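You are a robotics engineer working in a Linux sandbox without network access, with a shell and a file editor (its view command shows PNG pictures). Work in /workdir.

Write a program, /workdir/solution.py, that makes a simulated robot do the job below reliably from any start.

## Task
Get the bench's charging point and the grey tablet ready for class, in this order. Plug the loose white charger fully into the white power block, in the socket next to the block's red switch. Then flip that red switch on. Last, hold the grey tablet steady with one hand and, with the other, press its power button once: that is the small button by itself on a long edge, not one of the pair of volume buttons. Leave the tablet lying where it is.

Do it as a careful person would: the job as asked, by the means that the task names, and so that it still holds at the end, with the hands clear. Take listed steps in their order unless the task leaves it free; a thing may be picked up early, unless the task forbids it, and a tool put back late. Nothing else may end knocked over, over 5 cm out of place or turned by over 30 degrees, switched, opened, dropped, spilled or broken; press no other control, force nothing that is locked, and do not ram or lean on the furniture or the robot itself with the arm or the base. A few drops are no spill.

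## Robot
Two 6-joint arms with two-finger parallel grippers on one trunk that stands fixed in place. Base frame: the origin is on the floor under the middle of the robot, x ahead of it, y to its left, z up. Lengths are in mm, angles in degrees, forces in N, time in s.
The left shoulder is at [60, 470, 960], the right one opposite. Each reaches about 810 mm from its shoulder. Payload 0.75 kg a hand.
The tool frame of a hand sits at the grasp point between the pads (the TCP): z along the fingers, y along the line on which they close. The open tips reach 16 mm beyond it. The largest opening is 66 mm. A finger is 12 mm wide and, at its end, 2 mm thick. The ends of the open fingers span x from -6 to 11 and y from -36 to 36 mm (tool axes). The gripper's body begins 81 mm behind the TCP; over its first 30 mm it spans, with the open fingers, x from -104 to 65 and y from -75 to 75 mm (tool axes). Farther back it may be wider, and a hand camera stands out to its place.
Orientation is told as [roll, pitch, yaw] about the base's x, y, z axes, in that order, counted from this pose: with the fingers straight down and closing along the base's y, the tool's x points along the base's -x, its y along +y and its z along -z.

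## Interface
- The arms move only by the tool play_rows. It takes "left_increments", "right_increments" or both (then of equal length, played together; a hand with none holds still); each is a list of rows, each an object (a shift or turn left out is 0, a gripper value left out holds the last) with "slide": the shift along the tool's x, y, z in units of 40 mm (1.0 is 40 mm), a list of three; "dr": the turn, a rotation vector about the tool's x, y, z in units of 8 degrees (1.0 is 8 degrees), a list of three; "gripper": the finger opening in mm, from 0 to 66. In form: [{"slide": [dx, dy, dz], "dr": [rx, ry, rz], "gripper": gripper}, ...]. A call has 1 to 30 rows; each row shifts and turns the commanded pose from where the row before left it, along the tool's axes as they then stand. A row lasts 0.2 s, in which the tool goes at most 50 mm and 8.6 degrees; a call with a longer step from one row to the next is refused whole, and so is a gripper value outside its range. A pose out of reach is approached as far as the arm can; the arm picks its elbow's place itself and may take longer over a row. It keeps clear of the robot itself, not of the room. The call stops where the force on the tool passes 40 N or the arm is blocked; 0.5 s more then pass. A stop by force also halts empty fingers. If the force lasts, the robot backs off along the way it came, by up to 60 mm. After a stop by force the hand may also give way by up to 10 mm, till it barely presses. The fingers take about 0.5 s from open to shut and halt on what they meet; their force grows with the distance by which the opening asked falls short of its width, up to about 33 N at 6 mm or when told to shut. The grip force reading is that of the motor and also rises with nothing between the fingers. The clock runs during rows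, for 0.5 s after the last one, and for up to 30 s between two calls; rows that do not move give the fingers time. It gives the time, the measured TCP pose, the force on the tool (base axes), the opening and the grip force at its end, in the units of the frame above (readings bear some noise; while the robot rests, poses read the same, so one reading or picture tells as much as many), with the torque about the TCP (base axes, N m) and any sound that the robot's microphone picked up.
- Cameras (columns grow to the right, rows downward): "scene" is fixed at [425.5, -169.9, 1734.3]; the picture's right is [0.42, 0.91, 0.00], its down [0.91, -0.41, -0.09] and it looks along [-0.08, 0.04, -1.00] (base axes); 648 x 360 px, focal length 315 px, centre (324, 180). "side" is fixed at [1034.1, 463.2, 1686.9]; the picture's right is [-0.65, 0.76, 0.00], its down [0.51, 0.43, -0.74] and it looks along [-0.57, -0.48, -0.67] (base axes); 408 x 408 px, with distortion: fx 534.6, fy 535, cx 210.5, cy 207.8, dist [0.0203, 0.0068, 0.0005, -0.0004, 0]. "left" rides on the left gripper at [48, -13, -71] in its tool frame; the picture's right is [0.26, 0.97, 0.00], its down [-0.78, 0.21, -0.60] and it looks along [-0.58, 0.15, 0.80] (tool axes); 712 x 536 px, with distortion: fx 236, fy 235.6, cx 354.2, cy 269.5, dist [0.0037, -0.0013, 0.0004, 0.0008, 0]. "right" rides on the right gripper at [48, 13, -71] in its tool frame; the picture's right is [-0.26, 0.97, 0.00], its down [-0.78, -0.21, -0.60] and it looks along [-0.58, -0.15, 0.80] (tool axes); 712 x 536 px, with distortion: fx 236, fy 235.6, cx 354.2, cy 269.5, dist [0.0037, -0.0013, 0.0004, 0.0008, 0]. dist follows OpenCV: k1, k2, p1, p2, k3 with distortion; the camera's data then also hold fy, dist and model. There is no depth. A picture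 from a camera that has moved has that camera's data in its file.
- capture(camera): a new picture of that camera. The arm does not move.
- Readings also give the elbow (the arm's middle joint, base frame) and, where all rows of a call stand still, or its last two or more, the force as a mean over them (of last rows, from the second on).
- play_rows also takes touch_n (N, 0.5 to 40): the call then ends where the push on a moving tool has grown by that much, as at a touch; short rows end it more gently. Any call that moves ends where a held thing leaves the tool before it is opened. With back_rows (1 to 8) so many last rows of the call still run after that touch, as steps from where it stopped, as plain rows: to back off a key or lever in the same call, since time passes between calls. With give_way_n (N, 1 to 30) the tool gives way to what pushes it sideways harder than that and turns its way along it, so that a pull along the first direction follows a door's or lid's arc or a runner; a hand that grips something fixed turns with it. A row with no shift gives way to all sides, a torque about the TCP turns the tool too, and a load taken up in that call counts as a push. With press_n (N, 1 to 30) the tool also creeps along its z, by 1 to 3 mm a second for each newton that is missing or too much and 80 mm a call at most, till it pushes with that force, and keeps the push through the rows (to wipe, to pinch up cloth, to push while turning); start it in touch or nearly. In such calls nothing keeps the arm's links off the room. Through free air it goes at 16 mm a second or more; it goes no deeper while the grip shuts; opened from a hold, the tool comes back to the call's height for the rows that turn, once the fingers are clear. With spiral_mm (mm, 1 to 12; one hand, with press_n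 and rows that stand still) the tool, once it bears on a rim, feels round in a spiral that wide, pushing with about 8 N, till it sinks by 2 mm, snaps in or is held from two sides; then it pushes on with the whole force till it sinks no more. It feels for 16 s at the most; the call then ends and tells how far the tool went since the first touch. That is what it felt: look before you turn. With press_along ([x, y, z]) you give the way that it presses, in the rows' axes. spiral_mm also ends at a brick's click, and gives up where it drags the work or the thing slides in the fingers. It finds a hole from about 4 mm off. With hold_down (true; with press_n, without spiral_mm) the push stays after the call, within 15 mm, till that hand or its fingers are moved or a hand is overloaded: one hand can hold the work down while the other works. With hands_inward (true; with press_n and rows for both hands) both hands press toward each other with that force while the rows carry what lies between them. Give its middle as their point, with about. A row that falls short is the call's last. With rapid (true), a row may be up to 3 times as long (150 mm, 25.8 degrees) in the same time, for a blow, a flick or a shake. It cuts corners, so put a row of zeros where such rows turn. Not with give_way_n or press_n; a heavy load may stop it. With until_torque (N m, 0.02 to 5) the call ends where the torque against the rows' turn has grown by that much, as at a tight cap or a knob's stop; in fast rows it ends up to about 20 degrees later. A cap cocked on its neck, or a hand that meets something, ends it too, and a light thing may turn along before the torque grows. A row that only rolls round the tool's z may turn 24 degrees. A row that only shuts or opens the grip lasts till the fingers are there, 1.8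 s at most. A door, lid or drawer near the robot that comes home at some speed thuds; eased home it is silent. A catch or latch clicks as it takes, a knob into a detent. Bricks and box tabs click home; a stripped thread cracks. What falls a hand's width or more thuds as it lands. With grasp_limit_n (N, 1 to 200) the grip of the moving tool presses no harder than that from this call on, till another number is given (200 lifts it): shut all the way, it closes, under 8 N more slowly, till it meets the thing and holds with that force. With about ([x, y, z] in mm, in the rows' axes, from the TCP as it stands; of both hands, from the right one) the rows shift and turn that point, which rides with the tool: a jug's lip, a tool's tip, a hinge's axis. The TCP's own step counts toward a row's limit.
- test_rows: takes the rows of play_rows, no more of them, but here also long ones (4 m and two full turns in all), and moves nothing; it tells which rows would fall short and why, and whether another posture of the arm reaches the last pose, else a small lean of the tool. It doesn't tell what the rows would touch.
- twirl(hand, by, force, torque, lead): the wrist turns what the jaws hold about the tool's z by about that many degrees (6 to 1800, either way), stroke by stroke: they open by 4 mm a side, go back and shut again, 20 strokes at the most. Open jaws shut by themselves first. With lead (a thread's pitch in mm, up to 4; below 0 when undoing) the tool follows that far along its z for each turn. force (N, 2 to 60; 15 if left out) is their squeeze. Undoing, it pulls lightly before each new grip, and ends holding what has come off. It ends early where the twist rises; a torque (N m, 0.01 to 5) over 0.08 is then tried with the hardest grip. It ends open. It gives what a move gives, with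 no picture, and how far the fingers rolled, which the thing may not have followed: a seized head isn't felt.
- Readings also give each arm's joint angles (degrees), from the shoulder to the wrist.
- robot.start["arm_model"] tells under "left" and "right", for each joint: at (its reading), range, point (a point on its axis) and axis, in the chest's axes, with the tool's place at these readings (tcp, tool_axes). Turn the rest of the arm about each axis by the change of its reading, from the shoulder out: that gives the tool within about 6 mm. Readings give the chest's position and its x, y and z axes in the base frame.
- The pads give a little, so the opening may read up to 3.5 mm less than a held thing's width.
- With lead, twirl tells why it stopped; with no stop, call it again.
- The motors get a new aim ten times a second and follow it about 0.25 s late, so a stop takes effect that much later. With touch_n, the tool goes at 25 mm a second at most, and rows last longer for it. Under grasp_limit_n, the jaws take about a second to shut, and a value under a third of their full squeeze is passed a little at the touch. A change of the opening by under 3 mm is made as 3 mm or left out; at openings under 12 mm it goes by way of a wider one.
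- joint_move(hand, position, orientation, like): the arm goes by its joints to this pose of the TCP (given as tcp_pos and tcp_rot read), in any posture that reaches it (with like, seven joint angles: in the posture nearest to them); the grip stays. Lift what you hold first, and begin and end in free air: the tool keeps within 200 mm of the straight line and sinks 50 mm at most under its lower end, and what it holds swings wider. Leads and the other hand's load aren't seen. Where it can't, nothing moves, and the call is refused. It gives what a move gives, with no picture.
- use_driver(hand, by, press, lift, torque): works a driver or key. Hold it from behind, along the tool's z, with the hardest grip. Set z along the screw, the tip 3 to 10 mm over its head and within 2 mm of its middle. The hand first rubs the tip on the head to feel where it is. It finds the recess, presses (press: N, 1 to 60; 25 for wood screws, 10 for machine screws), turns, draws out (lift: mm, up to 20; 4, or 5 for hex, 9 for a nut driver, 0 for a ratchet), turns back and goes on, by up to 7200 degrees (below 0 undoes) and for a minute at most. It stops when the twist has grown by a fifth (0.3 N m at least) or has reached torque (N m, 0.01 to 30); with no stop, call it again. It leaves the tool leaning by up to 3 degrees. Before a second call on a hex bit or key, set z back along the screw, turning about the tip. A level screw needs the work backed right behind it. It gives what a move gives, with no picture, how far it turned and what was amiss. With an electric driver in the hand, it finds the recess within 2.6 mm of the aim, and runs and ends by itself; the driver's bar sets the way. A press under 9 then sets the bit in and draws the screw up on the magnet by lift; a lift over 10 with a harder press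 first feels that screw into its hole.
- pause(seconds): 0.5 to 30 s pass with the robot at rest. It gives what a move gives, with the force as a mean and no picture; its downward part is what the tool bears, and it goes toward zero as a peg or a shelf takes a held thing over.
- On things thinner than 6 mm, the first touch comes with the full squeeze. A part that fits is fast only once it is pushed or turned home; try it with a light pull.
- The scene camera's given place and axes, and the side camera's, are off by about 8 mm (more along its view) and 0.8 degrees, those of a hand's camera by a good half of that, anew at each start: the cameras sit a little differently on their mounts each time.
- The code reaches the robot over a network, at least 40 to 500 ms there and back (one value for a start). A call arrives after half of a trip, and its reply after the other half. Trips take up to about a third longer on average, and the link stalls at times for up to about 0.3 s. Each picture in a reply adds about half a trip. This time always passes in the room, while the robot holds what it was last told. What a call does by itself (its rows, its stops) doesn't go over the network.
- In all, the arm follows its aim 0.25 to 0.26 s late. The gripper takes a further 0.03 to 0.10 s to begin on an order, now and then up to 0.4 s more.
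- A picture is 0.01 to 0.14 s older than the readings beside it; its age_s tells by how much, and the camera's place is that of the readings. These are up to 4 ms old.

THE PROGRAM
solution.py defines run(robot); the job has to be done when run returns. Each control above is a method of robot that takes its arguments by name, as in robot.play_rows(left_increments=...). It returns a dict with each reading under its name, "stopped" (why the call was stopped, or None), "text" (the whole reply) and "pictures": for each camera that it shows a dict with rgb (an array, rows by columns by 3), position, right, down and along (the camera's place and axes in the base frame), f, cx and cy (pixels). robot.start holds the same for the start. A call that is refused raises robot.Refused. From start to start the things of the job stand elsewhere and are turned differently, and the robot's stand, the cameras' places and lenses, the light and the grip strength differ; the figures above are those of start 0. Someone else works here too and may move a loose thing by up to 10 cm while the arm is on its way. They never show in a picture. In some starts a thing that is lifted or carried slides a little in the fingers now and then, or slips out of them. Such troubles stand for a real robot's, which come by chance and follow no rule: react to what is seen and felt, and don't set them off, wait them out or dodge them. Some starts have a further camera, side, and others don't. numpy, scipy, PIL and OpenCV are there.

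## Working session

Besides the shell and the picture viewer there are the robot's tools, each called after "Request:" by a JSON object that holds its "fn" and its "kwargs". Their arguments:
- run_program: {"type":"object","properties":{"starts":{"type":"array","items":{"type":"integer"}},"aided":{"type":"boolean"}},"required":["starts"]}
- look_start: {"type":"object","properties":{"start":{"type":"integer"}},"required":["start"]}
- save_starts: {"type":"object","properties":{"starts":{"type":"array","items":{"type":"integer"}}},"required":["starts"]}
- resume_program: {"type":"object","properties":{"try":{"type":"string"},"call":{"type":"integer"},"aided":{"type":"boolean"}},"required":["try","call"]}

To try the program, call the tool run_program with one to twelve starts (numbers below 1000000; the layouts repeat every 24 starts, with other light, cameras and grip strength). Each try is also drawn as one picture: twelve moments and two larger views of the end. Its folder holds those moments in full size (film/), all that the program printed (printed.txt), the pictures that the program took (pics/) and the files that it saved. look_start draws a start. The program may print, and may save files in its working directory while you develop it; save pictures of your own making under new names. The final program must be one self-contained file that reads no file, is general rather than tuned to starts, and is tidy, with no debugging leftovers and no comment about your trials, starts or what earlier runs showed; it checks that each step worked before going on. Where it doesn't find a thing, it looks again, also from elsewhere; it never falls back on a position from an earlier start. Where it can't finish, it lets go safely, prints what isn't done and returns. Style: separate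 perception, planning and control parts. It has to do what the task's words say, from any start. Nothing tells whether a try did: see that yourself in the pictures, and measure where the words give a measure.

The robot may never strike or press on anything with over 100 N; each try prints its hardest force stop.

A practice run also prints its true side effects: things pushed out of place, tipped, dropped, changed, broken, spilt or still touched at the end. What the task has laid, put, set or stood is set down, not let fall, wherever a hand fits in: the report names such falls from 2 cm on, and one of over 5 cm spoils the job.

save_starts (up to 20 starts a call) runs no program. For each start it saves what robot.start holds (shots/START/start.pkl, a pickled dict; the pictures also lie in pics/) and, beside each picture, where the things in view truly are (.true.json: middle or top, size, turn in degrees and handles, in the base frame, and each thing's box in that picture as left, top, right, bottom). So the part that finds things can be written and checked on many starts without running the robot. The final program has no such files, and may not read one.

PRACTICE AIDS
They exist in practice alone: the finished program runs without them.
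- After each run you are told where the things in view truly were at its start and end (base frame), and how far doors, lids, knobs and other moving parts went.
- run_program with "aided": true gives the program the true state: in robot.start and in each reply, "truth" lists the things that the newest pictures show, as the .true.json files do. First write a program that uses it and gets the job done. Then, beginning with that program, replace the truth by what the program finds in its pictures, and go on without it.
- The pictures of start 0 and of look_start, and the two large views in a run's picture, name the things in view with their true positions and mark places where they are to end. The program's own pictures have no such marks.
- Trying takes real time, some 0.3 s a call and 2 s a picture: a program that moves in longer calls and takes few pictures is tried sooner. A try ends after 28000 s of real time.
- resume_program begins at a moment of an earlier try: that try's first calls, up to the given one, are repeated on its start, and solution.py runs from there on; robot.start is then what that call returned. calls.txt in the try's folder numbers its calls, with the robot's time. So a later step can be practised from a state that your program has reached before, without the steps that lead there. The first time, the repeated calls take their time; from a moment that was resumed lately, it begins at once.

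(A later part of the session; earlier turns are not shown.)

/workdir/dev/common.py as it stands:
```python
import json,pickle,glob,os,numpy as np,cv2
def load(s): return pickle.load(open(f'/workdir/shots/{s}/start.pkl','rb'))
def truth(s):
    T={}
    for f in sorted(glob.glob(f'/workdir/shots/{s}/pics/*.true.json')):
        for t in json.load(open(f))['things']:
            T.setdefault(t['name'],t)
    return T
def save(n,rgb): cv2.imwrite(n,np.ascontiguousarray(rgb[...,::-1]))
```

View /workdir/dev/m0.png

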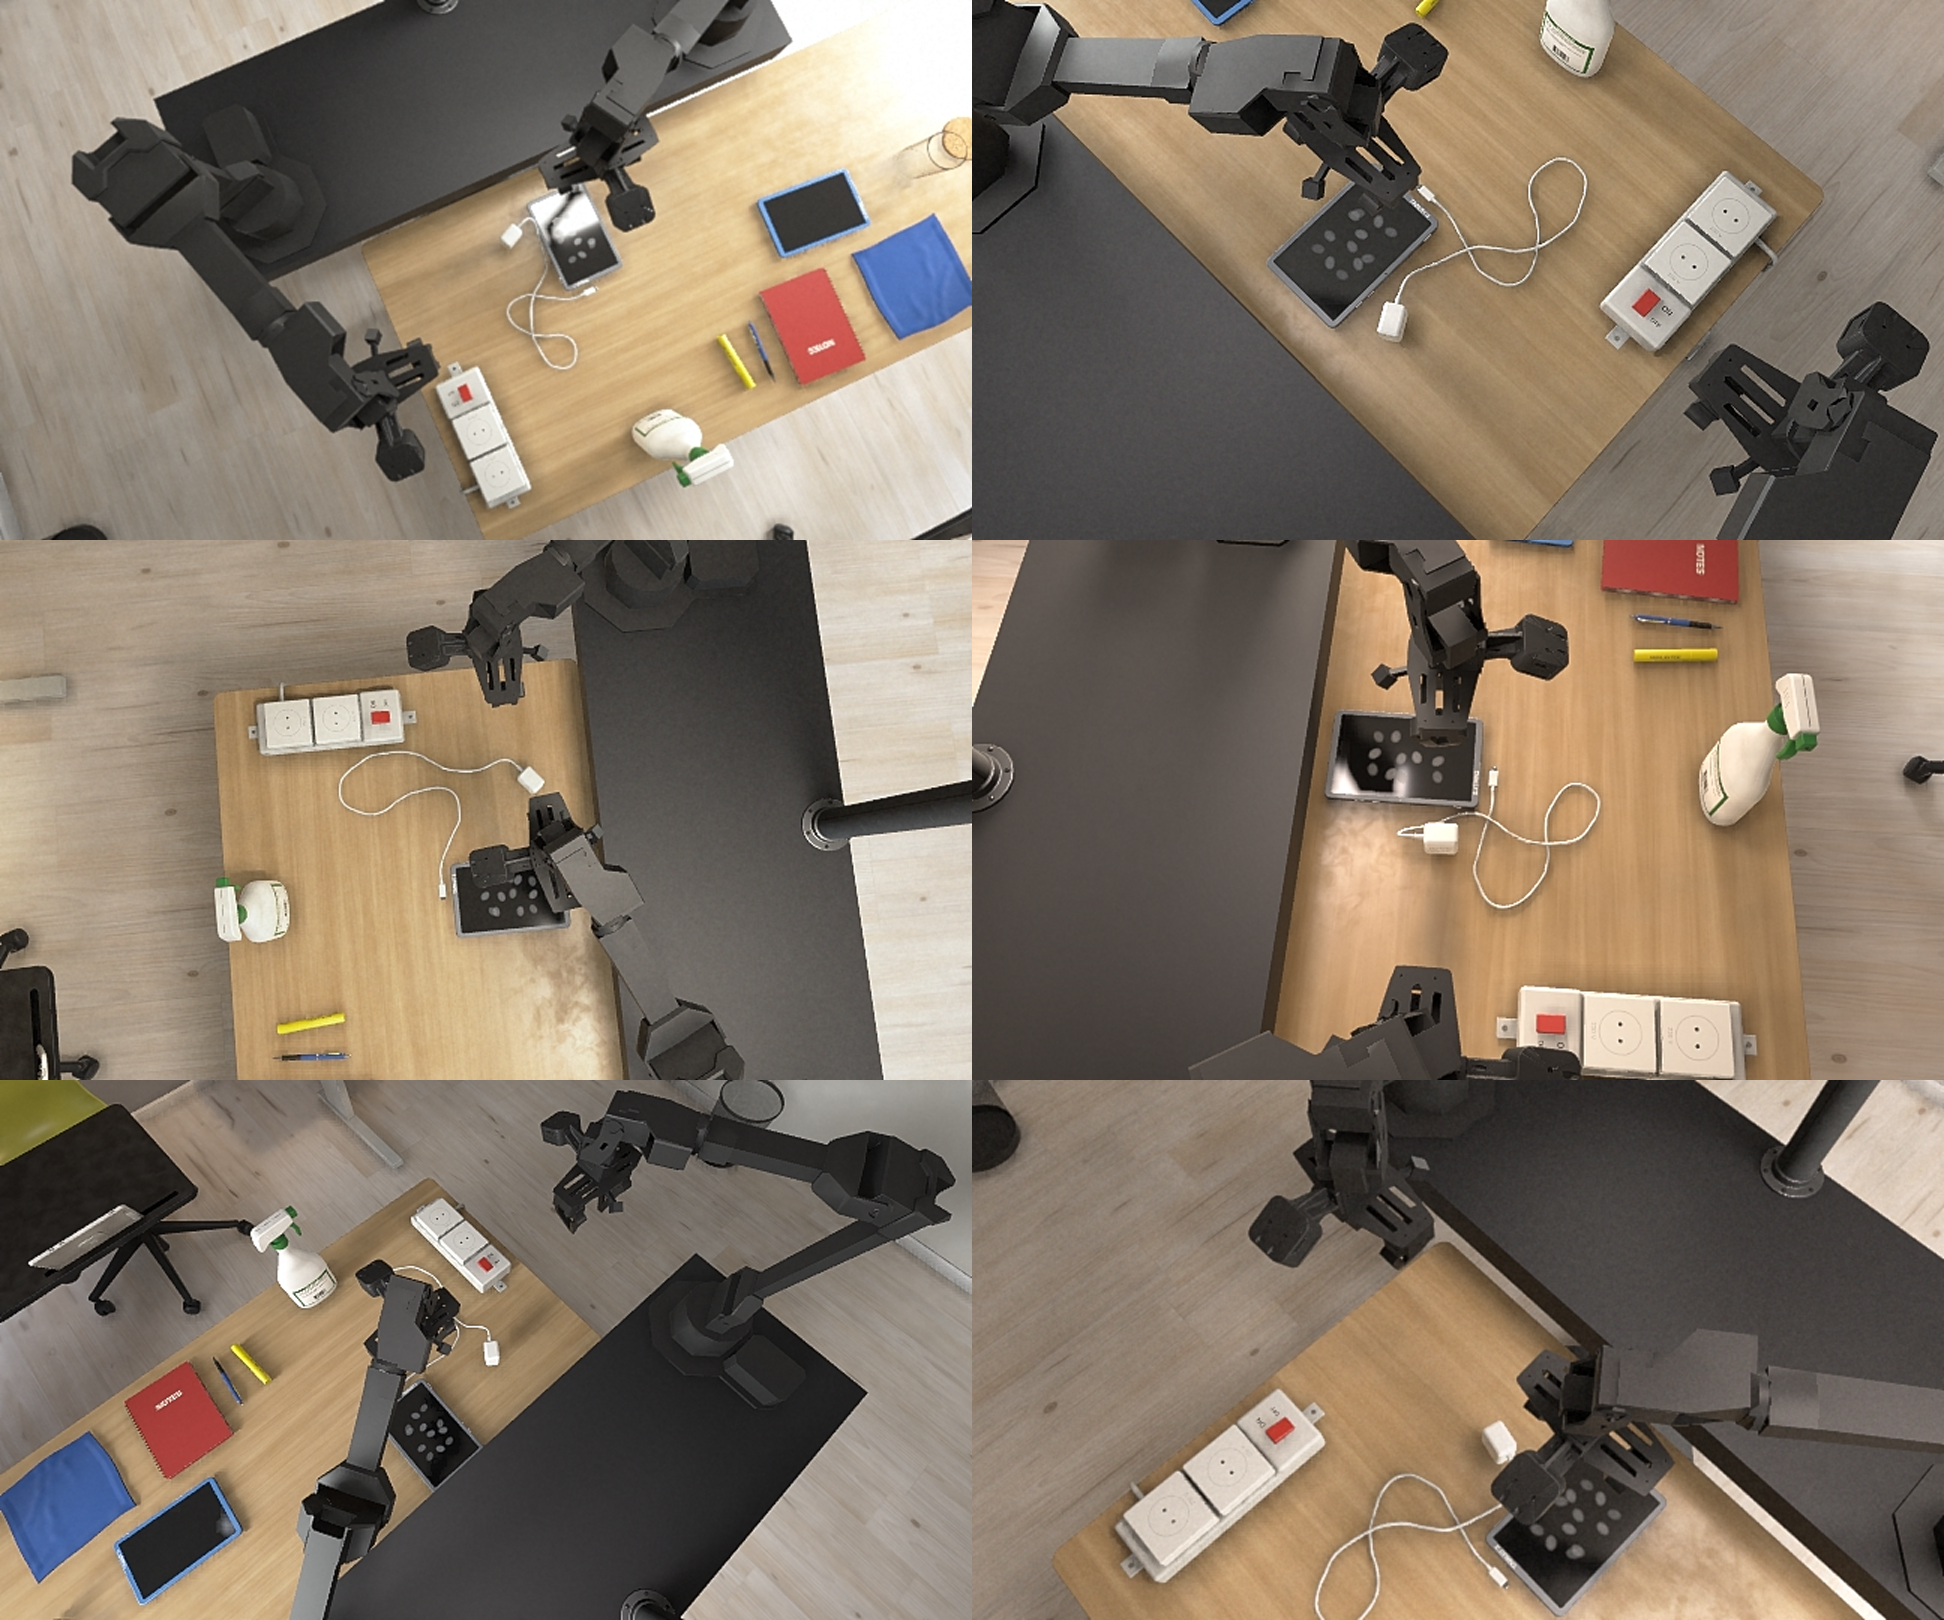

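View /workdir/dev/m1.png

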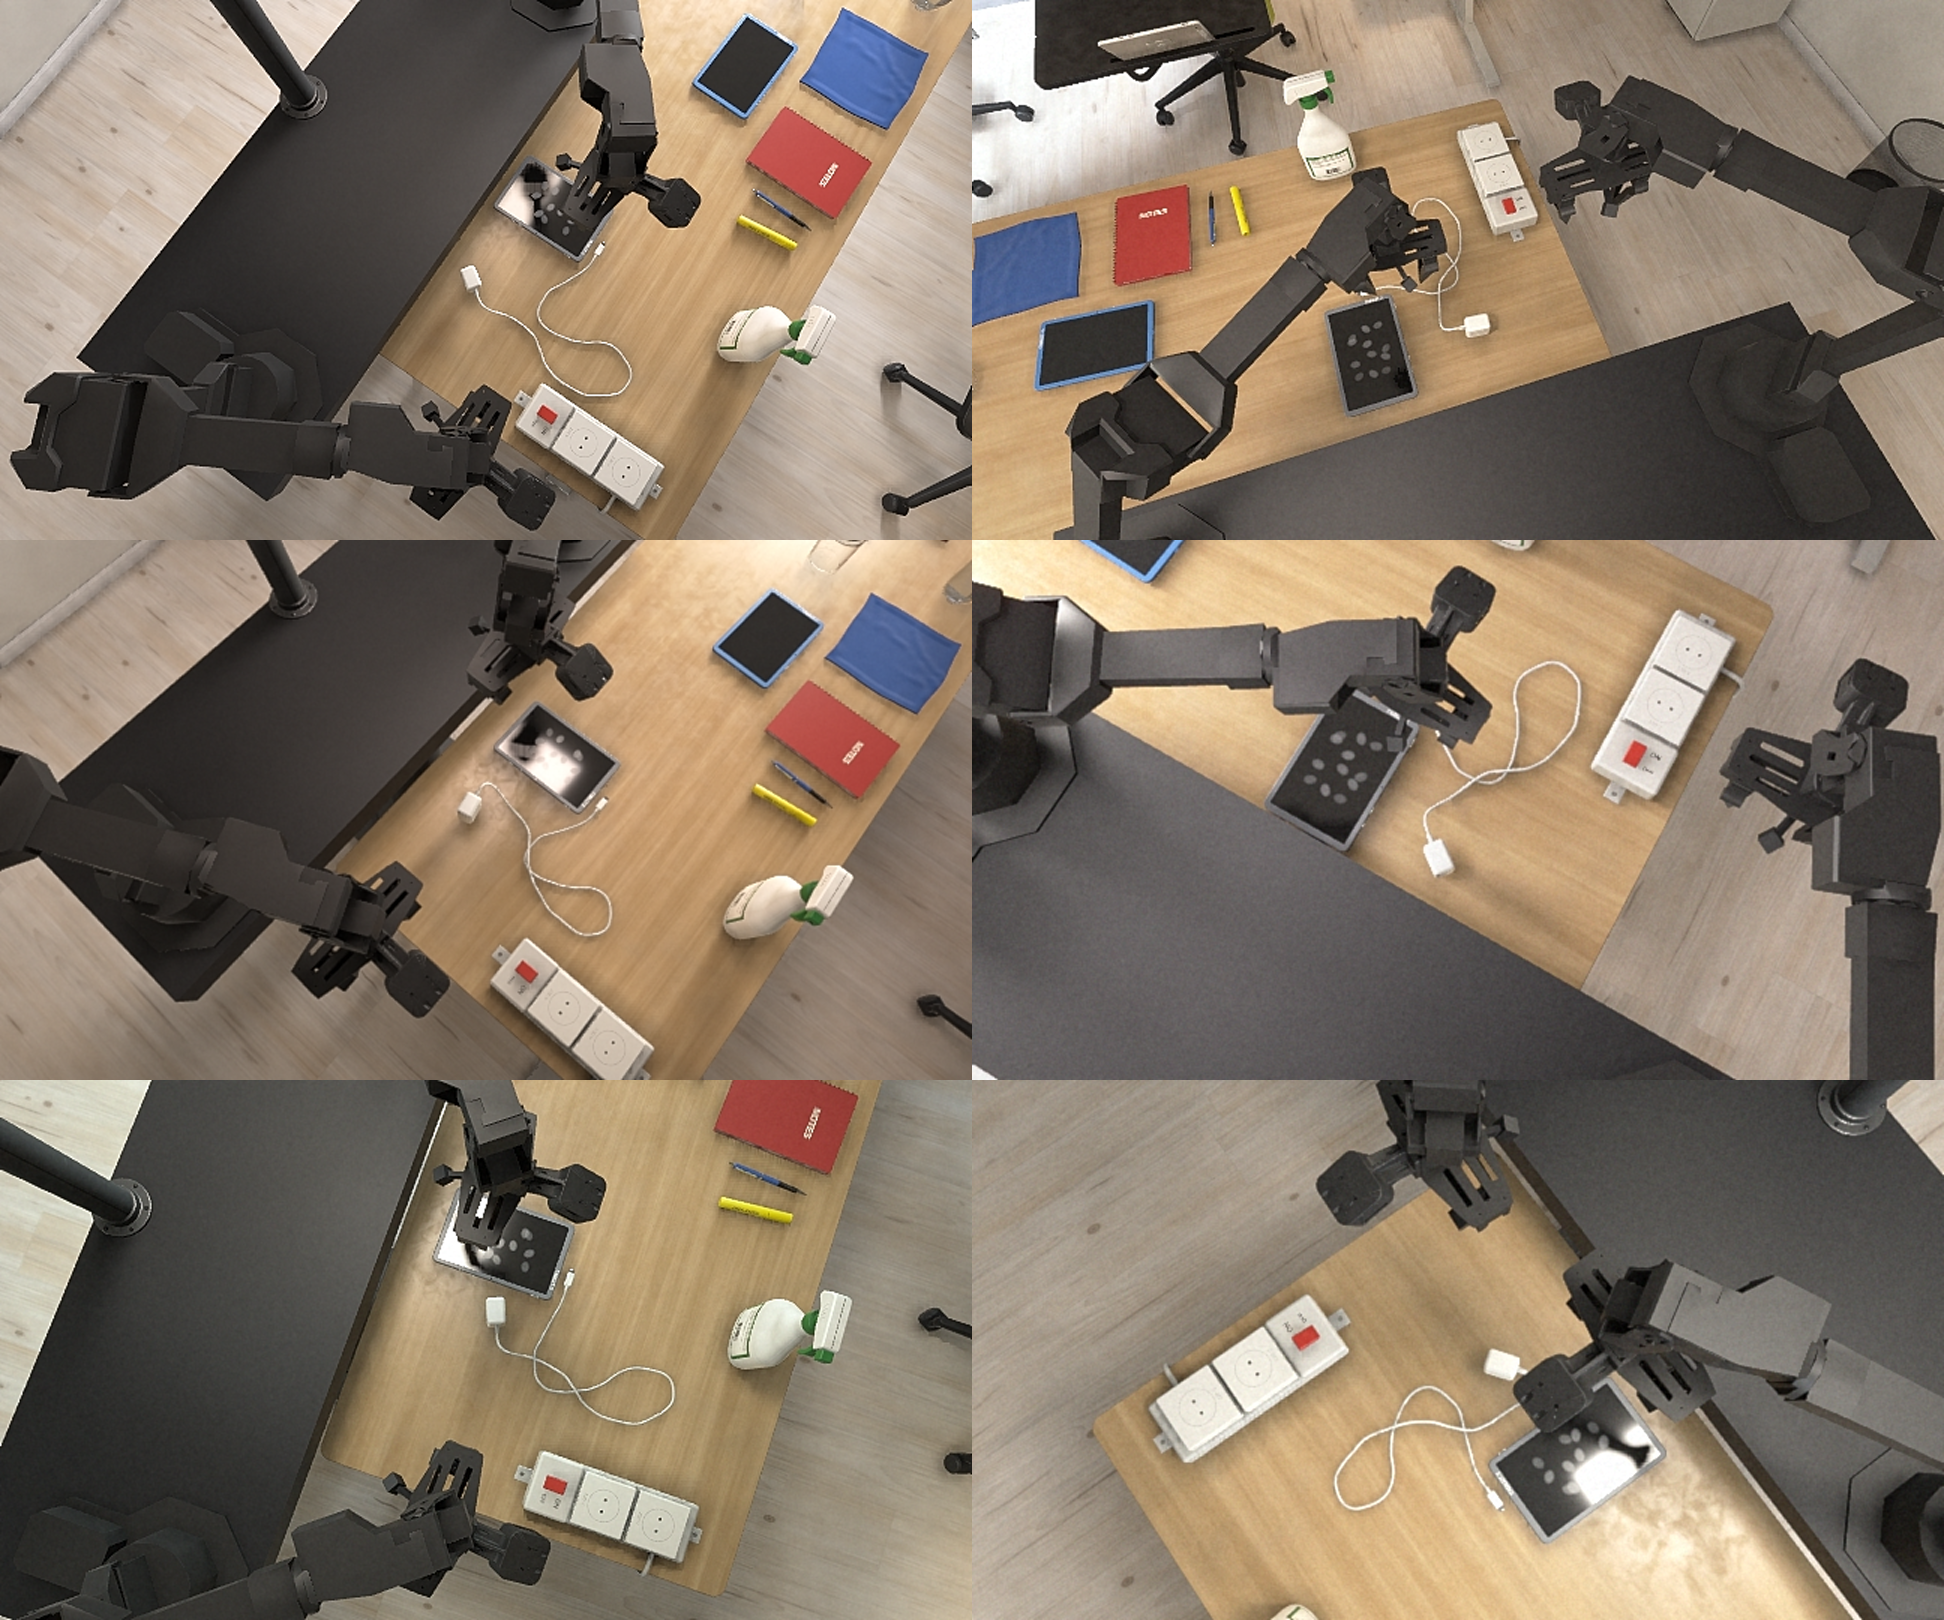

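```bash
cd /workdir/dev; python3 -c "
from common import *
rows=[]
for s in range(24):
    d=load(s); T={t['name']:t for t in json.load(open(f'../shots/{s}/pics/000_side.true.json'))['things']}
    im=d['pictures']['side']['rgb']
    if 'charger' in T and 'box' in T['charger']:
        b=T['charger']['box']; cx,cy=(b[0]+b[2])//2,(b[1]+b[3])//2
        c=cv2.getRectSubPix(im,(70,70),(cx,cy))
        rows.append(cv2.resize(c,(280,280),interpolation=cv2.INTER_CUBIC))
    print(s,im.shape,d['pictures']['side']['position'],d['pictures']['side']['f'],d['pictures']['scene']['position'],d['pictures']['scene']['f'],d['pictures']['right']['f'],d['pictures']['right']['rgb'].shape,d['pictures']['left']['f'])
while len(rows)%6: rows.append(rows[0]*0)
save('side.png',np.vstack([np.hstack(rows[i:i+6]) for i in range(0,len(rows),6)]))
print([s for s in range(60) if 'side' not in load(s)['pictures']])
"
```

```text
0 (408, 408, 3) [1034.1  463.2 1686.9] 534.6 [ 425.5 -169.9 1734.3] 315.0 236.0 (536, 712, 3) 236.0
1 (408, 408, 3) [ 795.2 -609.5 1379.1] 500.4 [ 226.3 -239.8 1707. ] 494.5 236.0 (536, 712, 3) 236.0
2 (408, 408, 3) [ 591.8  421.4 1545.1] 374.1 [ 381.6   34.8 2099.6] 494.5 236.0 (536, 712, 3) 236.0
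3 (408, 408, 3) [ 847.1  245.3 1426.3] 380.2 [ 372.2 -325.8 1669. ] 494.5 236.0 (536, 712, 3) 236.0
4 (408, 408, 3) [ 675.4 -510.4 1509.6] 450.5 [  78.9   77.8 1664.2] 298.5 236.0 (536, 712, 3) 236.0
5 (408, 408, 3) [ 146.  -689.4 1344.3] 508.8 [ 585.3  148.2 1685.9] 494.5 236.0 (536, 712, 3) 236.0
6 (408, 408, 3) [ 810.7  426.9 1312.4] 356.0 [ 349.3 -197.8 1721.4] 341.8 236.0 (536, 712, 3) 236.0
7 (408, 408, 3) [ 867.7  338.6 1443.3] 378.2 [  36.6   32.3 1675.3] 342.0 236.0 (536, 712, 3) 236.0
8 (408, 408, 3) [ 911.9  780.3 1462.9] 527.7 [ 509.3 -292.2 1680.7] 362.5 236.0 (536, 712, 3) 236.0
9 (408, 408, 3) [ 893.7 -313.3 1399.5] 486.0 [ 149.2 -144.7 1713.6] 485.5 236.0 (536, 712, 3) 236.0
10 (408, 408, 3) [ 793.2  420.2 1467.7] 381.9 [ 395.8  -84.4 1722.1] 404.0 236.0 (536, 712, 3) 236.0
11 (408, 408, 3) [ 857.8  651.3 1772.1] 556.1 [ 461.7   68.3 1728.3] 494.5 236.0 (536, 712, 3) 236.0
12 (408, 408, 3) [1319.9  -60.2 1577.8] 556.1 [ 558.2  151.5 1707.7] 494.5 236.0 (536, 712, 3) 236.0
13 (408, 408, 3) [ 337.8 -741.4 1338.2] 441.6 [ 522.7 -126.1 1684. ] 364.2 236.0 (536, 712, 3) 236.0
14 (408, 408, 3) [ 747.8 -454.5 1496.2] 461.1 [  50.7   10.3 1671.9] 340.7 236.0 (536, 712, 3) 236.0
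15 (408, 408, 3) [ 764.2  335.3 1454.7] 343.7 [ 381.8 -176.5 1733.3] 292.8 236.0 (536, 712, 3) 236.0
16 (408, 408, 3) [ -95.2 -429.6 1494.8] 390.8 [ 656.1  -45.4 1663.5] 494.5 236.0 (536, 712, 3) 236.0
17 (408, 408, 3) [ 631.1  569.5 1414.4] 387.1 [ 414.  -224.8 1709.2] 473.3 236.0 (536, 712, 3) 236.0
18 (408, 408, 3) [ 715.4  300.4 1516.4] 352.6 [ 341.5 -164.5 1712.1] 464.3 236.0 (536, 712, 3) 236.0
19 (408, 408, 3) [ 914.5  393.1 1319.2] 379.6 [ 813.6 -118.2 1981.7] 494.5 236.0 (536, 712, 3) 236.0
20 (408, 408, 3) [ 966.3  131.9 1430. ] 404.7 [ 105.1   17.9 1686.8] 318.5 236.0 (536, 712, 3) 236.0
21 (408, 408, 3) [1011.2 -282.9 1325. ] 540.0 [  32.5   49.5 1662.1] 332.4 236.0 (536, 712, 3) 236.0
22 (408, 408, 3) [1098.9 -504.2 1686.7] 556.1 [ 651.7   31.8 1683.9] 494.5 236.0 (536, 712, 3) 236.0
23 (408, 408, 3) [ 993.8  113.  1358.9] 461.4 [ 731.5  218.3 1970. ] 494.5 236.0 (536, 712, 3) 236.0
[]
```

View /workdir/dev/side.png

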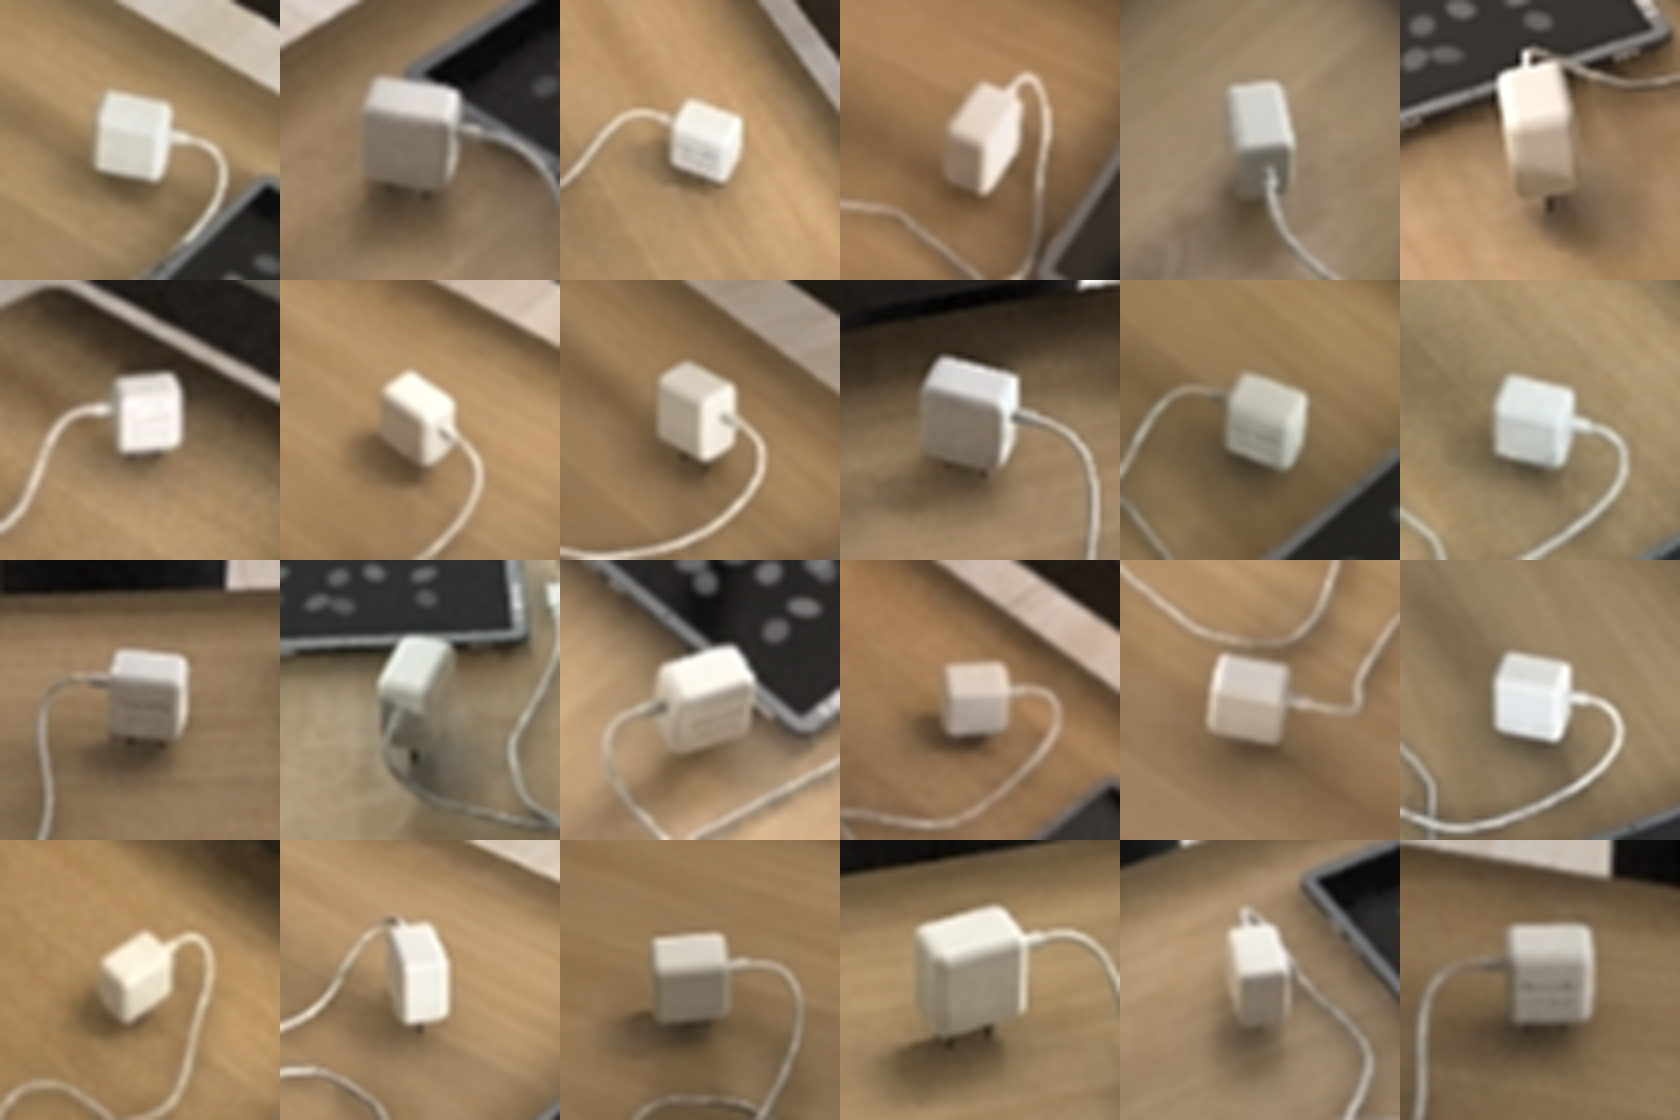

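```bash
cd /workdir; cat > dev/base.py <<'E'
import numpy as np, cv2, pickle, time, os
from scipy.spatial.transform import Rotation as Rot
R0=np.diag([-1.,1,-1])
def rpy2R(r): return Rot.from_euler('xyz',r,degrees=True).as_matrix()@R0
def R2rpy(R): return Rot.from_matrix(R@R0).as_euler('xyz',degrees=True)
LOG=[]
def rows_between(p0,Ra,p1,Rb,step=35.,ang=7.,grip=None):
    rv=Rot.from_matrix(Ra.T@Rb).as_rotvec()
    n=int(max(1,np.ceil(np.linalg.norm(p1-p0)/step),np.ceil(np.degrees(np.linalg.norm(rv))/ang)))
    rows=[];R=Ra.copy()
    for i in range(n):
        r={'slide':list(map(float,R.T@(p1-p0)/n/40)),'dr':list(map(float,np.degrees(rv)/n/8))}
        if grip is not None: r['gripper']=grip
        rows.append(r); R=R@Rot.from_rotvec(rv/n).as_matrix()
    return rows
class Bot:
    def __init__(s,robot): s.r=robot; s.last=robot.start; LOG.append(('start',robot.start))
    def pose(s,h): return np.array(s.last[h+'_tcp_pos']),rpy2R(s.last[h+'_tcp_rot'])
    def call(s,name,tag='',**k):
        t=time.time(); o=getattr(s.r,name)(**k)
        s.last={**s.last,**o}; LOG.append((name+':'+tag,o)); 
        return o
    def show(s,h,tag=''):
        o=s.last
        print(tag,'t',o['clock'],h,o[h+'_tcp_pos'],o[h+'_tcp_rot'],'F',o[h+'_ft_force'],'w',o[h+'_width'],o[h+'_gripper_force'],'stop',o['stopped'],'J',o[h+'_joint angles'])
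    def move(s,h,p,rpy,grip=None,step=35.,ang=7.,**k):
        p0,Ra=s.pose(h); rows=rows_between(p0,Ra,np.array(p,float),rpy2R(rpy),step,ang,grip)
        for i in range(0,len(rows),30): o=s.call('play_rows',**{h+'_increments':rows[i:i+30]},**k)
        s.show(h,f'move {np.round(p,1)} {rpy}')
        return o
    def snap(s,c,tag=''): return s.call('capture',tag,camera=c)
def dump(): pickle.dump(LOG,open('log.pkl','wb'))
E
cat > dev/e1.py <<'E'
def run(robot):
    b=Bot(robot)
    print(os.getcwd(),os.listdir('.'))
    try:
        o=b.move('left',[330,330,1000],[0,0,0]); print(o['text']); print(list(o), list(o['pictures']))
        o=b.move('right',[560,-285,900],[0,0,0]); print(o['text'])
        o=b.call('play_rows',right_increments=[{}]); b.show('right','zero')
        o=b.call('play_rows',right_increments=[{}]); b.show('right','zero')
        o=b.snap('right'); print(o['text']); print(list(o))
        b.snap('scene')
        b.move('right',[600,-285,820],[0,0,0]); b.snap('right')
        b.move('right',[627,-285,820],[0,0,90]); b.snap('right')
        b.move('right',[627,-285,790],[0,0,90]); b.snap('right')
        b.move('right',[627,-285,820],[0,0,0])
        b.move('right',[627,-285,820],[0,0,-90]); b.snap('right')
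        b.move('right',[627,-285,790],[0,0,-90]); b.snap('right')
        b.move('right',[500,-200,860],[0,0,0],grip=0); b.snap('right')
        b.move('right',[400,-40,800],[0,0,90],grip=66); b.snap('right')
        b.move('right',[400,-20,750],[0,0,90],grip=66); b.snap('right')
        b.move('right',[400,-40,860],[0,0,90],grip=66)
        b.move('right',[291,-62,860],[0,0,115]); b.snap('right')
        b.move('right',[291,-62,810],[0,0,115]); b.snap('right')
        b.snap('scene'); b.snap('side')
    finally: dump()
E
cat dev/base.py dev/e1.py > solution.py
```

```text
(no output)
```

Request:
{"fn": "run_program", "kwargs": {"starts": [0], "aided": true}}

```text
start 0: the program ran to its end; ended at 40 s after 30 calls; force stops 0; side effects: none; picture: runs/004_start0/film.png
truly, at the start (base frame, mm): charger middle [291.0, -62.0, 736.0], turned -65.0 degrees; desk socket middle [627.0, -285.0, 746.0], turned -90.0 degrees; power block switch middle [547.0, -280.0, 748.0], turned to -12.0 degrees (shut -12.0, open 12.0); tablet middle [340.0, 70.0, 710.0], turned 90.0 degrees; grey tablet power button middle [418.0, 2.0, 712.0], slid to -0.0 (shut 0.0, open 0.0); charging plug middle [465.0, 51.0, 708.0], turned 0.0 degrees; charging lead middle [452.0, -59.0, 711.0]
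truly, at the end (base frame, mm): charger middle [291.0, -62.0, 736.0], turned -65.0 degrees; desk socket middle [627.0, -285.0, 746.0], turned -90.0 degrees; power block switch middle [547.0, -280.0, 748.0], turned to -12.0 degrees (shut -12.0, open 12.0); tablet middle [340.0, 70.0, 710.0], turned 90.0 degrees; grey tablet power button middle [418.0, 2.0, 712.0], slid to -0.0 (shut 0.0, open 0.0); grey tablet volume up button middle [284.0, 2.0, 712.0], slid to -0.0 (shut 0.0, open 0.0); charging lead middle [452.0, -59.0, 711.0]; charging plug middle [465.0, 51.0, 708.0], turned 0.0 degrees; tablet middle [510.0, 565.0, 710.0], turned 176.0 degrees
truly, parts that move: power block switch turns from -12 (shut) to 12 (open) degrees: -12 at the start, -12 to -12 on the way, -12 at the end; grey tablet power button slides from 0 (shut) to 0 (open) mm: -0 at the start, -0 to -0 on the way, -0 at the end; spray bottle trigger turns from 0 (shut) to 20 (open) degrees: -0 at the start, -0 to -0 on the way, -0 at the end; grey tablet volume up button slides from 0 (shut) to 0 (open) mm: -0 at the start, -0 to -0 on the way, -0 at the end; grey tablet volume down button slides from 0 (shut) to 0 (open) mm: -0 at the start, -0 to -0 on the way, -0 at the end
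chest position: [-0.1, -0.2, 960.1]
chest axes: [[1.0, 0.0, 0.0], [0.0, 1.0, 0.0], [0.0, 0.0, 1.0]]
zero t 5.6 right [555.0, -284.3, 901.6] [-0.2, 0.3, 0.1] F [-19.4, -7.1, -0.6] w 66.0 0.1 stop None J [20.6, 39.0, 0.0, 61.5, -0.1, 80.0, 20.5]
zero t 6.6 right [555.3, -284.3, 901.6] [-0.2, 0.3, 0.1] F [-18.4, -6.4, -0.7] w 66.0 0.0 stop None J [20.6, 39.0, 0.0, 61.4, -0.1, 80.0, 20.5]
taken
['stopped', 'text', 'taken', 'truth', 'pictures']
move [ 600 -285  820] [0, 0, 0] t 8.9 right [599.6, -286.5, 822.3] [0.1, 0.0, -0.3] F [-25.2, -7.3, 1.7] w 66.0 0.0 stop None J [18.7, 53.9, 0.0, 48.9, 0.1, 77.3, 18.9]
move [ 627 -285  820] [0, 0, 90] t 12.8 right [632.6, -280.9, 819.0] [-0.2, 0.0, 90.0] F [-13.5, -3.8, 1.3] w 66.0 0.0 stop None J [18.3, 71.0, 0.0, 15.7, -0.2, 93.1, -71.8]
move [ 627 -285  790] [0, 0, 90] t 14.3 right [621.2, -286.8, 772.5] [1.5, 0.6, 90.2] F [10.7, 3.7, -4.3] w 66.0 0.0 stop None J [18.1, 67.3, 0.0, 32.1, -0.1, 82.2, -72.1]
move [ 627 -285  820] [0, 0, 0] t 18.2 right [626.4, -286.6, 812.3] [0.3, 0.9, 0.4] F [-5.3, -1.6, -6.8] w 66.0 0.0 stop None J [17.7, 65.9, 0.0, 27.1, 0.6, 87.7, 17.3]
move [ 627 -285  820] [0, 0, -90] t 21.7 right [628.1, -287.2, 822.8] [0.5, -0.1, -90.4] F [-3.3, -1.5, -5.1] w 66.0 0.0 stop None J [17.9, 63.9, 0.0, 29.2, -0.2, 86.5, 108.3]
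move [ 627 -285  790] [0, 0, -90] t 23.2 right [630.9, -285.4, 810.1] [1.8, 0.3, -90.3] F [15.0, 5.0, 2.4] w 66.0 0.1 stop None J [18.0, 63.7, 0.0, 32.0, -0.2, 82.5, 108.2]
move [ 500 -200  860] [0, 0, 0] t 27.1 right [500.2, -197.6, 847.2] [-0.6, 1.1, -0.1] F [19.6, 11.7, -4.6] w 0.0 25.3 stop None J [31.7, 40.6, 0.0, 69.4, 0.1, 71.4, 31.8]
move [400 -40 800] [0, 0, 90] t 31.0 right [403.4, -43.1, 814.8] [-1.7, -0.4, 89.9] F [-15.2, -18.4, 0.3] w 65.7 0.1 stop None J [51.6, 47.6, 0.0, 62.7, -1.2, 68.4, -37.9]
move [400 -20 750] [0, 0, 90] t 32.7 right [402.2, -21.6, 753.0] [0.0, 0.2, 90.6] F [-13.8, -18.4, 4.0] w 65.7 0.0 stop None J [52.7, 58.4, 0.0, 53.8, -0.2, 67.9, -37.9]
move [400 -40 860] [0, 0, 90] t 34.8 right [394.7, -36.9, 838.4] [0.8, 1.2, 90.1] F [15.5, 21.7, -3.6] w 65.7 0.1 stop None J [52.3, 48.0, 0.0, 57.2, -0.1, 76.3, -37.8]
move [291 -62 860] [0, 0, 115] t 36.4 right [294.2, -63.5, 863.7] [-0.1, 0.0, 114.5] F [9.9, 15.9, -2.6] w 65.7 0.1 stop None J [60.1, 29.2, 0.0, 86.3, -0.1, 64.4, -54.5]
move [291 -62 810] [0, 0, 115] t 38.2 right [293.8, -59.5, 827.2] [-1.9, -1.2, 114.9] F [2.4, 3.3, 5.0] w 65.7 0.0 stop None J [60.4, 31.8, 0.0, 89.6, -0.1, 56.4, -54.5]
```

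```bash
cd /workdir; ls runs/004_start0 runs/004_start0/*/; head -70 runs/004_start0/printed.txt | cut -c1-400; cat runs/004_start0/calls.txt | cut -c1-200 | head -10
```

```text
runs/004_start0:
calls.txt
film
film.png
log.pkl
pics
printed.txt
solution.py

runs/004_start0/film/:
00_0s.png
01_6s.png
02_7s.png
03_7s.png
04_13s.png
05_18s.png
06_23s.png
07_31s.png
08_36s.png
09_36s.png
10_39s.png
11_40s.png

runs/004_start0/pics/:
000_left.json
000_left.png
000_right.json
000_right.png
000_scene.json
000_scene.png
000_side.json
000_side.png
006_right.json
006_right.png
007_scene.json
007_scene.png
009_right.json
009_right.png
012_right.json
012_right.png
014_right.json
014_right.png
018_right.json
018_right.png
020_right.json
020_right.png
023_right.json
023_right.png
026_right.json
026_right.png
028_right.json
028_right.png
032_right.json
032_right.png
034_right.json
034_right.png
035_scene.json
035_scene.png
036_side.json
036_side.png
/workdir/runs/004_start0 ['.link', 'solution.py', 'printed.txt', 'pics']
move [ 330  330 1000] [0, 0, 0] t 2.5 left [331.2, 325.9, 999.2] [-0.1, 0.8, 0.1] F [13.7, -7.0, 4.1] w 66.0 0.0 stop None J [27.6, -8.1, 0.0, 110.9, 0.5, 77.9, 27.6]
clock: 2.5
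left_tcp_pos: [331.2, 325.9, 999.2]
left_tcp_rot: [-0.1, 0.8, 0.1]
left_ft_force: [13.7, -7.0, 4.1]
left_wrist_torque: [0.3, 0.33, 0.01]
left_width: 66.0
left_gripper_force: 0.0
left_joint angles: [27.6, -8.1, 0.0, 110.9, 0.5, 77.9, 27.6]
left_elbow: [75.1, 462.0, 1265.0]
right_tcp_pos: [438.3, -321.9, 1050.5]
right_tcp_rot: [-0.3, 0.6, 0.1]
right_ft_force: [3.8, 1.6, 2.5]
right_wrist_torque: [-0.08, 0.29, -0.03]
right_width: 66.0
right_gripper_force: 0.0
right_joint angles: [21.4, 9.6, 0.0, 79.7, 0.0, 91.5, 21.3]
right_elbow: [161.1, -430.0, 1246.0]
left joints allow a turn about the tool's z of: [200.0, -140.0]
chest position: [-0.1, -0.2, 960.1]
chest axes: [[1.0, 0.0, 0.0], [0.0, 1.0, 0.0], [0.0, 0.0, 1.0]]
['stopped', 'text', 'clock', 'left_tcp_pos', 'left_tcp_rot', 'left_ft_force', 'left_wrist_torque', 'left_width', 'left_gripper_force', 'left_joint angles', 'left_elbow', 'right_tcp_pos', 'right_tcp_rot', 'right_ft_force', 'right_wrist_torque', 'right_width', 'right_gripper_force', 'right_joint angles', 'right_elbow', "left joints allow a turn about the tool's z of", 'chest position', 'chest axes',
move [ 560 -285  900] [0, 0, 0] t 4.5 right [554.0, -284.4, 902.2] [-0.2, 0.4, 0.1] F [-20.6, -7.4, -2.3] w 66.0 0.1 stop None J [20.6, 38.8, 0.0, 61.7, -0.1, 80.0, 20.5]
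clock: 4.5
left_tcp_pos: [330.6, 327.6, 998.6]
left_tcp_rot: [-0.2, 0.8, 0.2]
left_ft_force: [12.7, -6.6, 2.5]
left_wrist_torque: [0.2, 0.29, 0.02]
left_width: 66.0
left_gripper_force: 0.1
left_joint angles: [27.4, -8.3, 0.0, 111.2, 0.6, 77.8, 27.4]
left_elbow: [74.0, 463.1, 1265.1]
right_tcp_pos: [554.0, -284.4, 902.2]
right_tcp_rot: [-0.2, 0.4, 0.1]
right_ft_force: [-20.6, -7.4, -2.3]
right_wrist_torque: [-0.07, 0.37, -0.01]
right_width: 66.0
right_gripper_force: 0.1
right_joint angles: [20.6, 38.8, 0.0, 61.7, -0.1, 80.0, 20.5]
right_elbow: [279.0, -388.1, 1156.0]
right joints allow a turn about the tool's z of: [150.0, -190.0]
chest position: [-0.1, -0.2, 960.1]
chest axes: [[1.0, 0.0, 0.0], [0.0, 1.0, 0.0], [0.0, 0.0, 1.0]]
zero t 5.6 right [555.0, -284.3, 901.6] [-0.2, 0.3, 0.1] F [-19.4, -7.1, -0.6] w 66.0 0.1 stop None J [20.6, 39.0, 0.0, 61.5, -0.1, 80.0, 20.5]
zero t 6.6 right [555.3, -284.3, 901.6] [-0.2, 0.3, 0.1] F [-18.4, -6.4, -0.7] w 66.0 0.0 stop None J [20.6, 39.0, 0.0, 61.4, -0.1, 80.0, 20.5]
taken
['stopped', 'text', 'taken', 'truth', 'pictures']
move [ 600 -285  820] [0, 0, 0] t 8.9 right [599.6, -286.5, 822.3] [0.1, 0.0, -0.3] F [-25.2, -7.3, 1.7] w 66.0 0.0 stop None J [18.7, 53.9, 0.0, 48.9, 0.1, 77.3, 18.9]
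move [ 627 -285  820] [0, 0, 90] t 12.8 right [632.6, -280.9, 819.0] [-0.2, 0.0, 90.0] F [-13.5, -3.8, 1.3] w 66.0 0.0 stop None J [18.3, 71.0, 0.0, 15.7, -0.2, 93.1, -71.8]
move [ 627 -285  790] [0, 0, 90] t 14.3 right [621.2, -286.8, 772.5] [1.5, 0.6, 90.2] F [10.7, 3.7, -4.3] w 66.0 0.0 stop None J [18.1, 67.3, 0.0, 32.1, -0.1, 82.2, -72.1]
move [ 627 -285  820] [0, 0, 0] t 18.2 right [626.4, -286.6, 812.3] [0.3, 0.9, 0.4] F [-5.3, -1.6, -6.8] w 66.0 0.0 stop None J [17.7, 65.9, 0.0, 27.1, 0.6, 87.7, 17.3]
move [ 627 -285  820] [0, 0, -90] t 21.7 right [628.1, -287.2, 822.8] [0.5, -0.1, -90.4] F [-3.3, -1.5, -5.1] w 66.0 0.0 stop None J [17.9, 63.9, 0.0, 29.2, -0.2, 86.5, 108.3]
move [ 627 -285  790] [0, 0, -90] t 23.2 right [630.9, -285.4, 810.1] [1.8, 0.3, -90.3] F [15.0, 5.0, 2.4] w 66.0 0.1 stop None J [18.0, 63.7, 0.0, 32.0, -0.2, 82.5, 108.2]
move [ 500 -200  860] [0, 0, 0] t 27.1 right [500.2, -197.6, 847.2] [-0.6, 1.1, -0.1] F [19.6, 11.7, -4.6] w 0.0 25.3 stop None J [31.7, 40.6, 0.0, 69.4, 0.1, 71.4, 31.8]
move [400 -40 800] [0, 0, 90] t 31.0 right [403.4, -43.1, 814.8] [-1.7, -0.4, 89.9] F [-15.2, -18.4, 0.3] w 65.7 0.1 stop None J [51.6, 47.6, 0.0, 62.7, -1.2, 68.4, -37.9]
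move [400 -20 750] [0, 0, 90] t 32.7 right [402.2, -21.6, 753.0] [0.0, 0.2, 90.6] F [-13.8, -18.4, 4.0] w 65.7 0.0 stop None J [52.7, 58.4, 0.0, 53.8, -0.2, 67.9, -37.9]
move [400 -40 860] [0, 0, 90] t 34.8 right [394.7, -36.9, 838.4] [0.8, 1.2, 90.1] F [15.5, 21.7, -3.6] w 65.7 0.1 stop None J [52.3, 48.0, 0.0, 57.2, -0.1, 76.3, -37.8]
move [291 -62 860] [0, 0, 115] t 36.4 right [294.2, -63.5, 863.7] [-0.1, 0.0, 114.5] F [9.9, 15.9, -2.6] w 65.7 0.1 stop None J [60.1, 29.2, 0.0, 86.3, -0.1, 64.4, -54.5]
move [291 -62 810] [0, 0, 115] t 38.2 right [293.8, -59.5, 827.2] [-1.9, -1.2, 114.9] F [2.4, 3.3, 5.0] w 65.7 0.0 stop None J [60.4, 31.8, 0.0, 89.6, -0.1, 56.4, -54.5]
1 2.5 s play_rows
2 4.5 s play_rows
3 5.6 s play_rows
4 6.6 s play_rows
5 6.9 s capture
6 7.3 s capture
7 8.9 s play_rows
8 9.2 s capture
9 12.8 s play_rows
10 13.1 s capture
```

View /workdir/runs/004_start0/film.png

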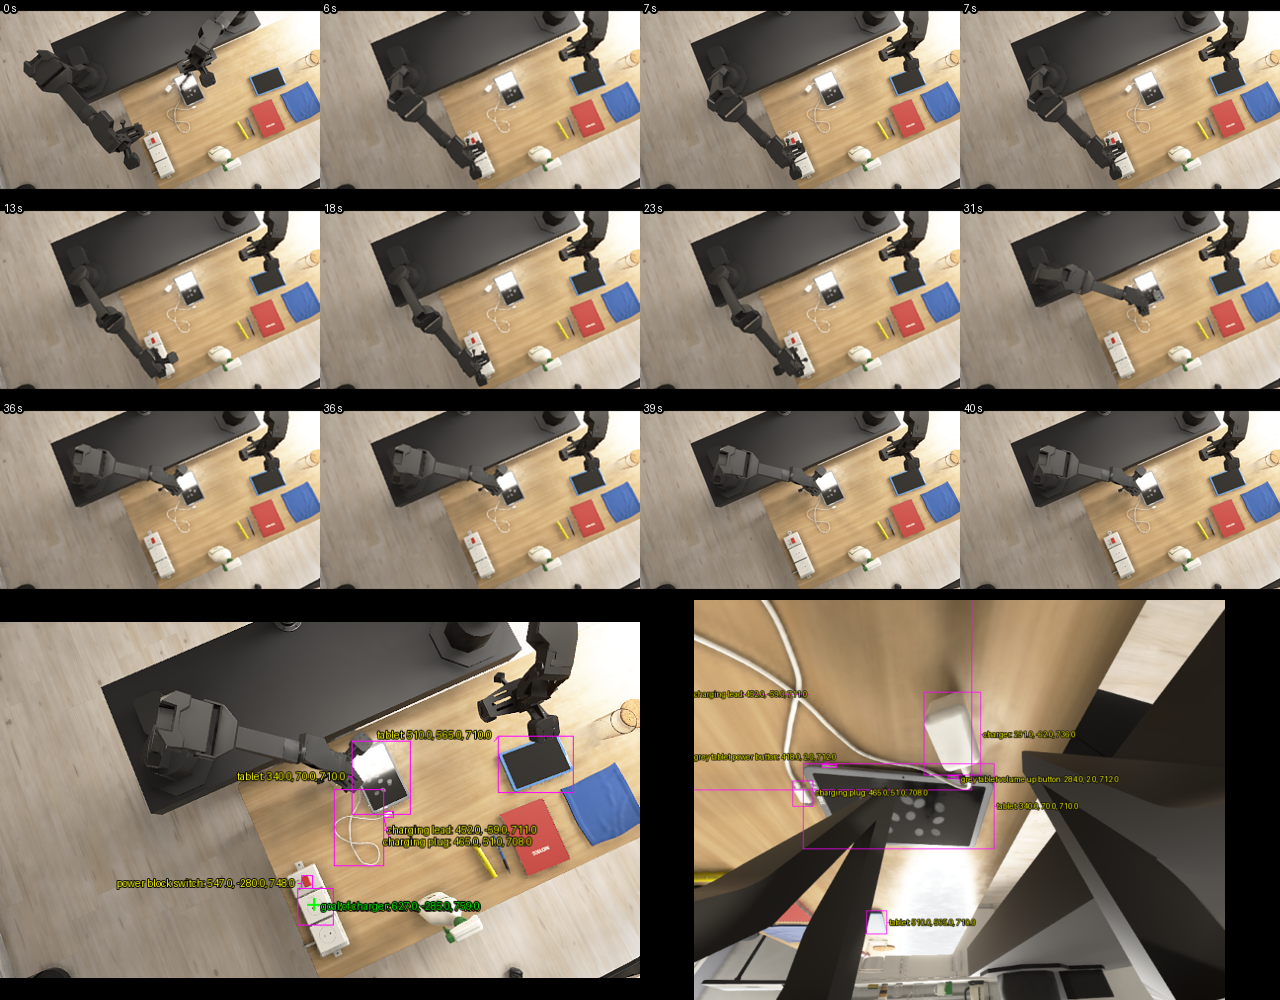

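```bash
cd /workdir/runs/004_start0/pics; python3 -c "
import cv2,numpy as np
f=lambda l:[cv2.imread(f'{i:03d}_right.png') for i in l]
a=f([6,9,12,14,18,20]);cv2.imwrite('/workdir/dev/a.png',np.vstack([np.hstack(a[i:i+2]) for i in (0,2,4)]))
a=f([23,26,28,32,34,0]);cv2.imwrite('/workdir/dev/b.png',np.vstack([np.hstack(a[i:i+2]) for i in (0,2,4)]))
"
```

```text
(no output)
```

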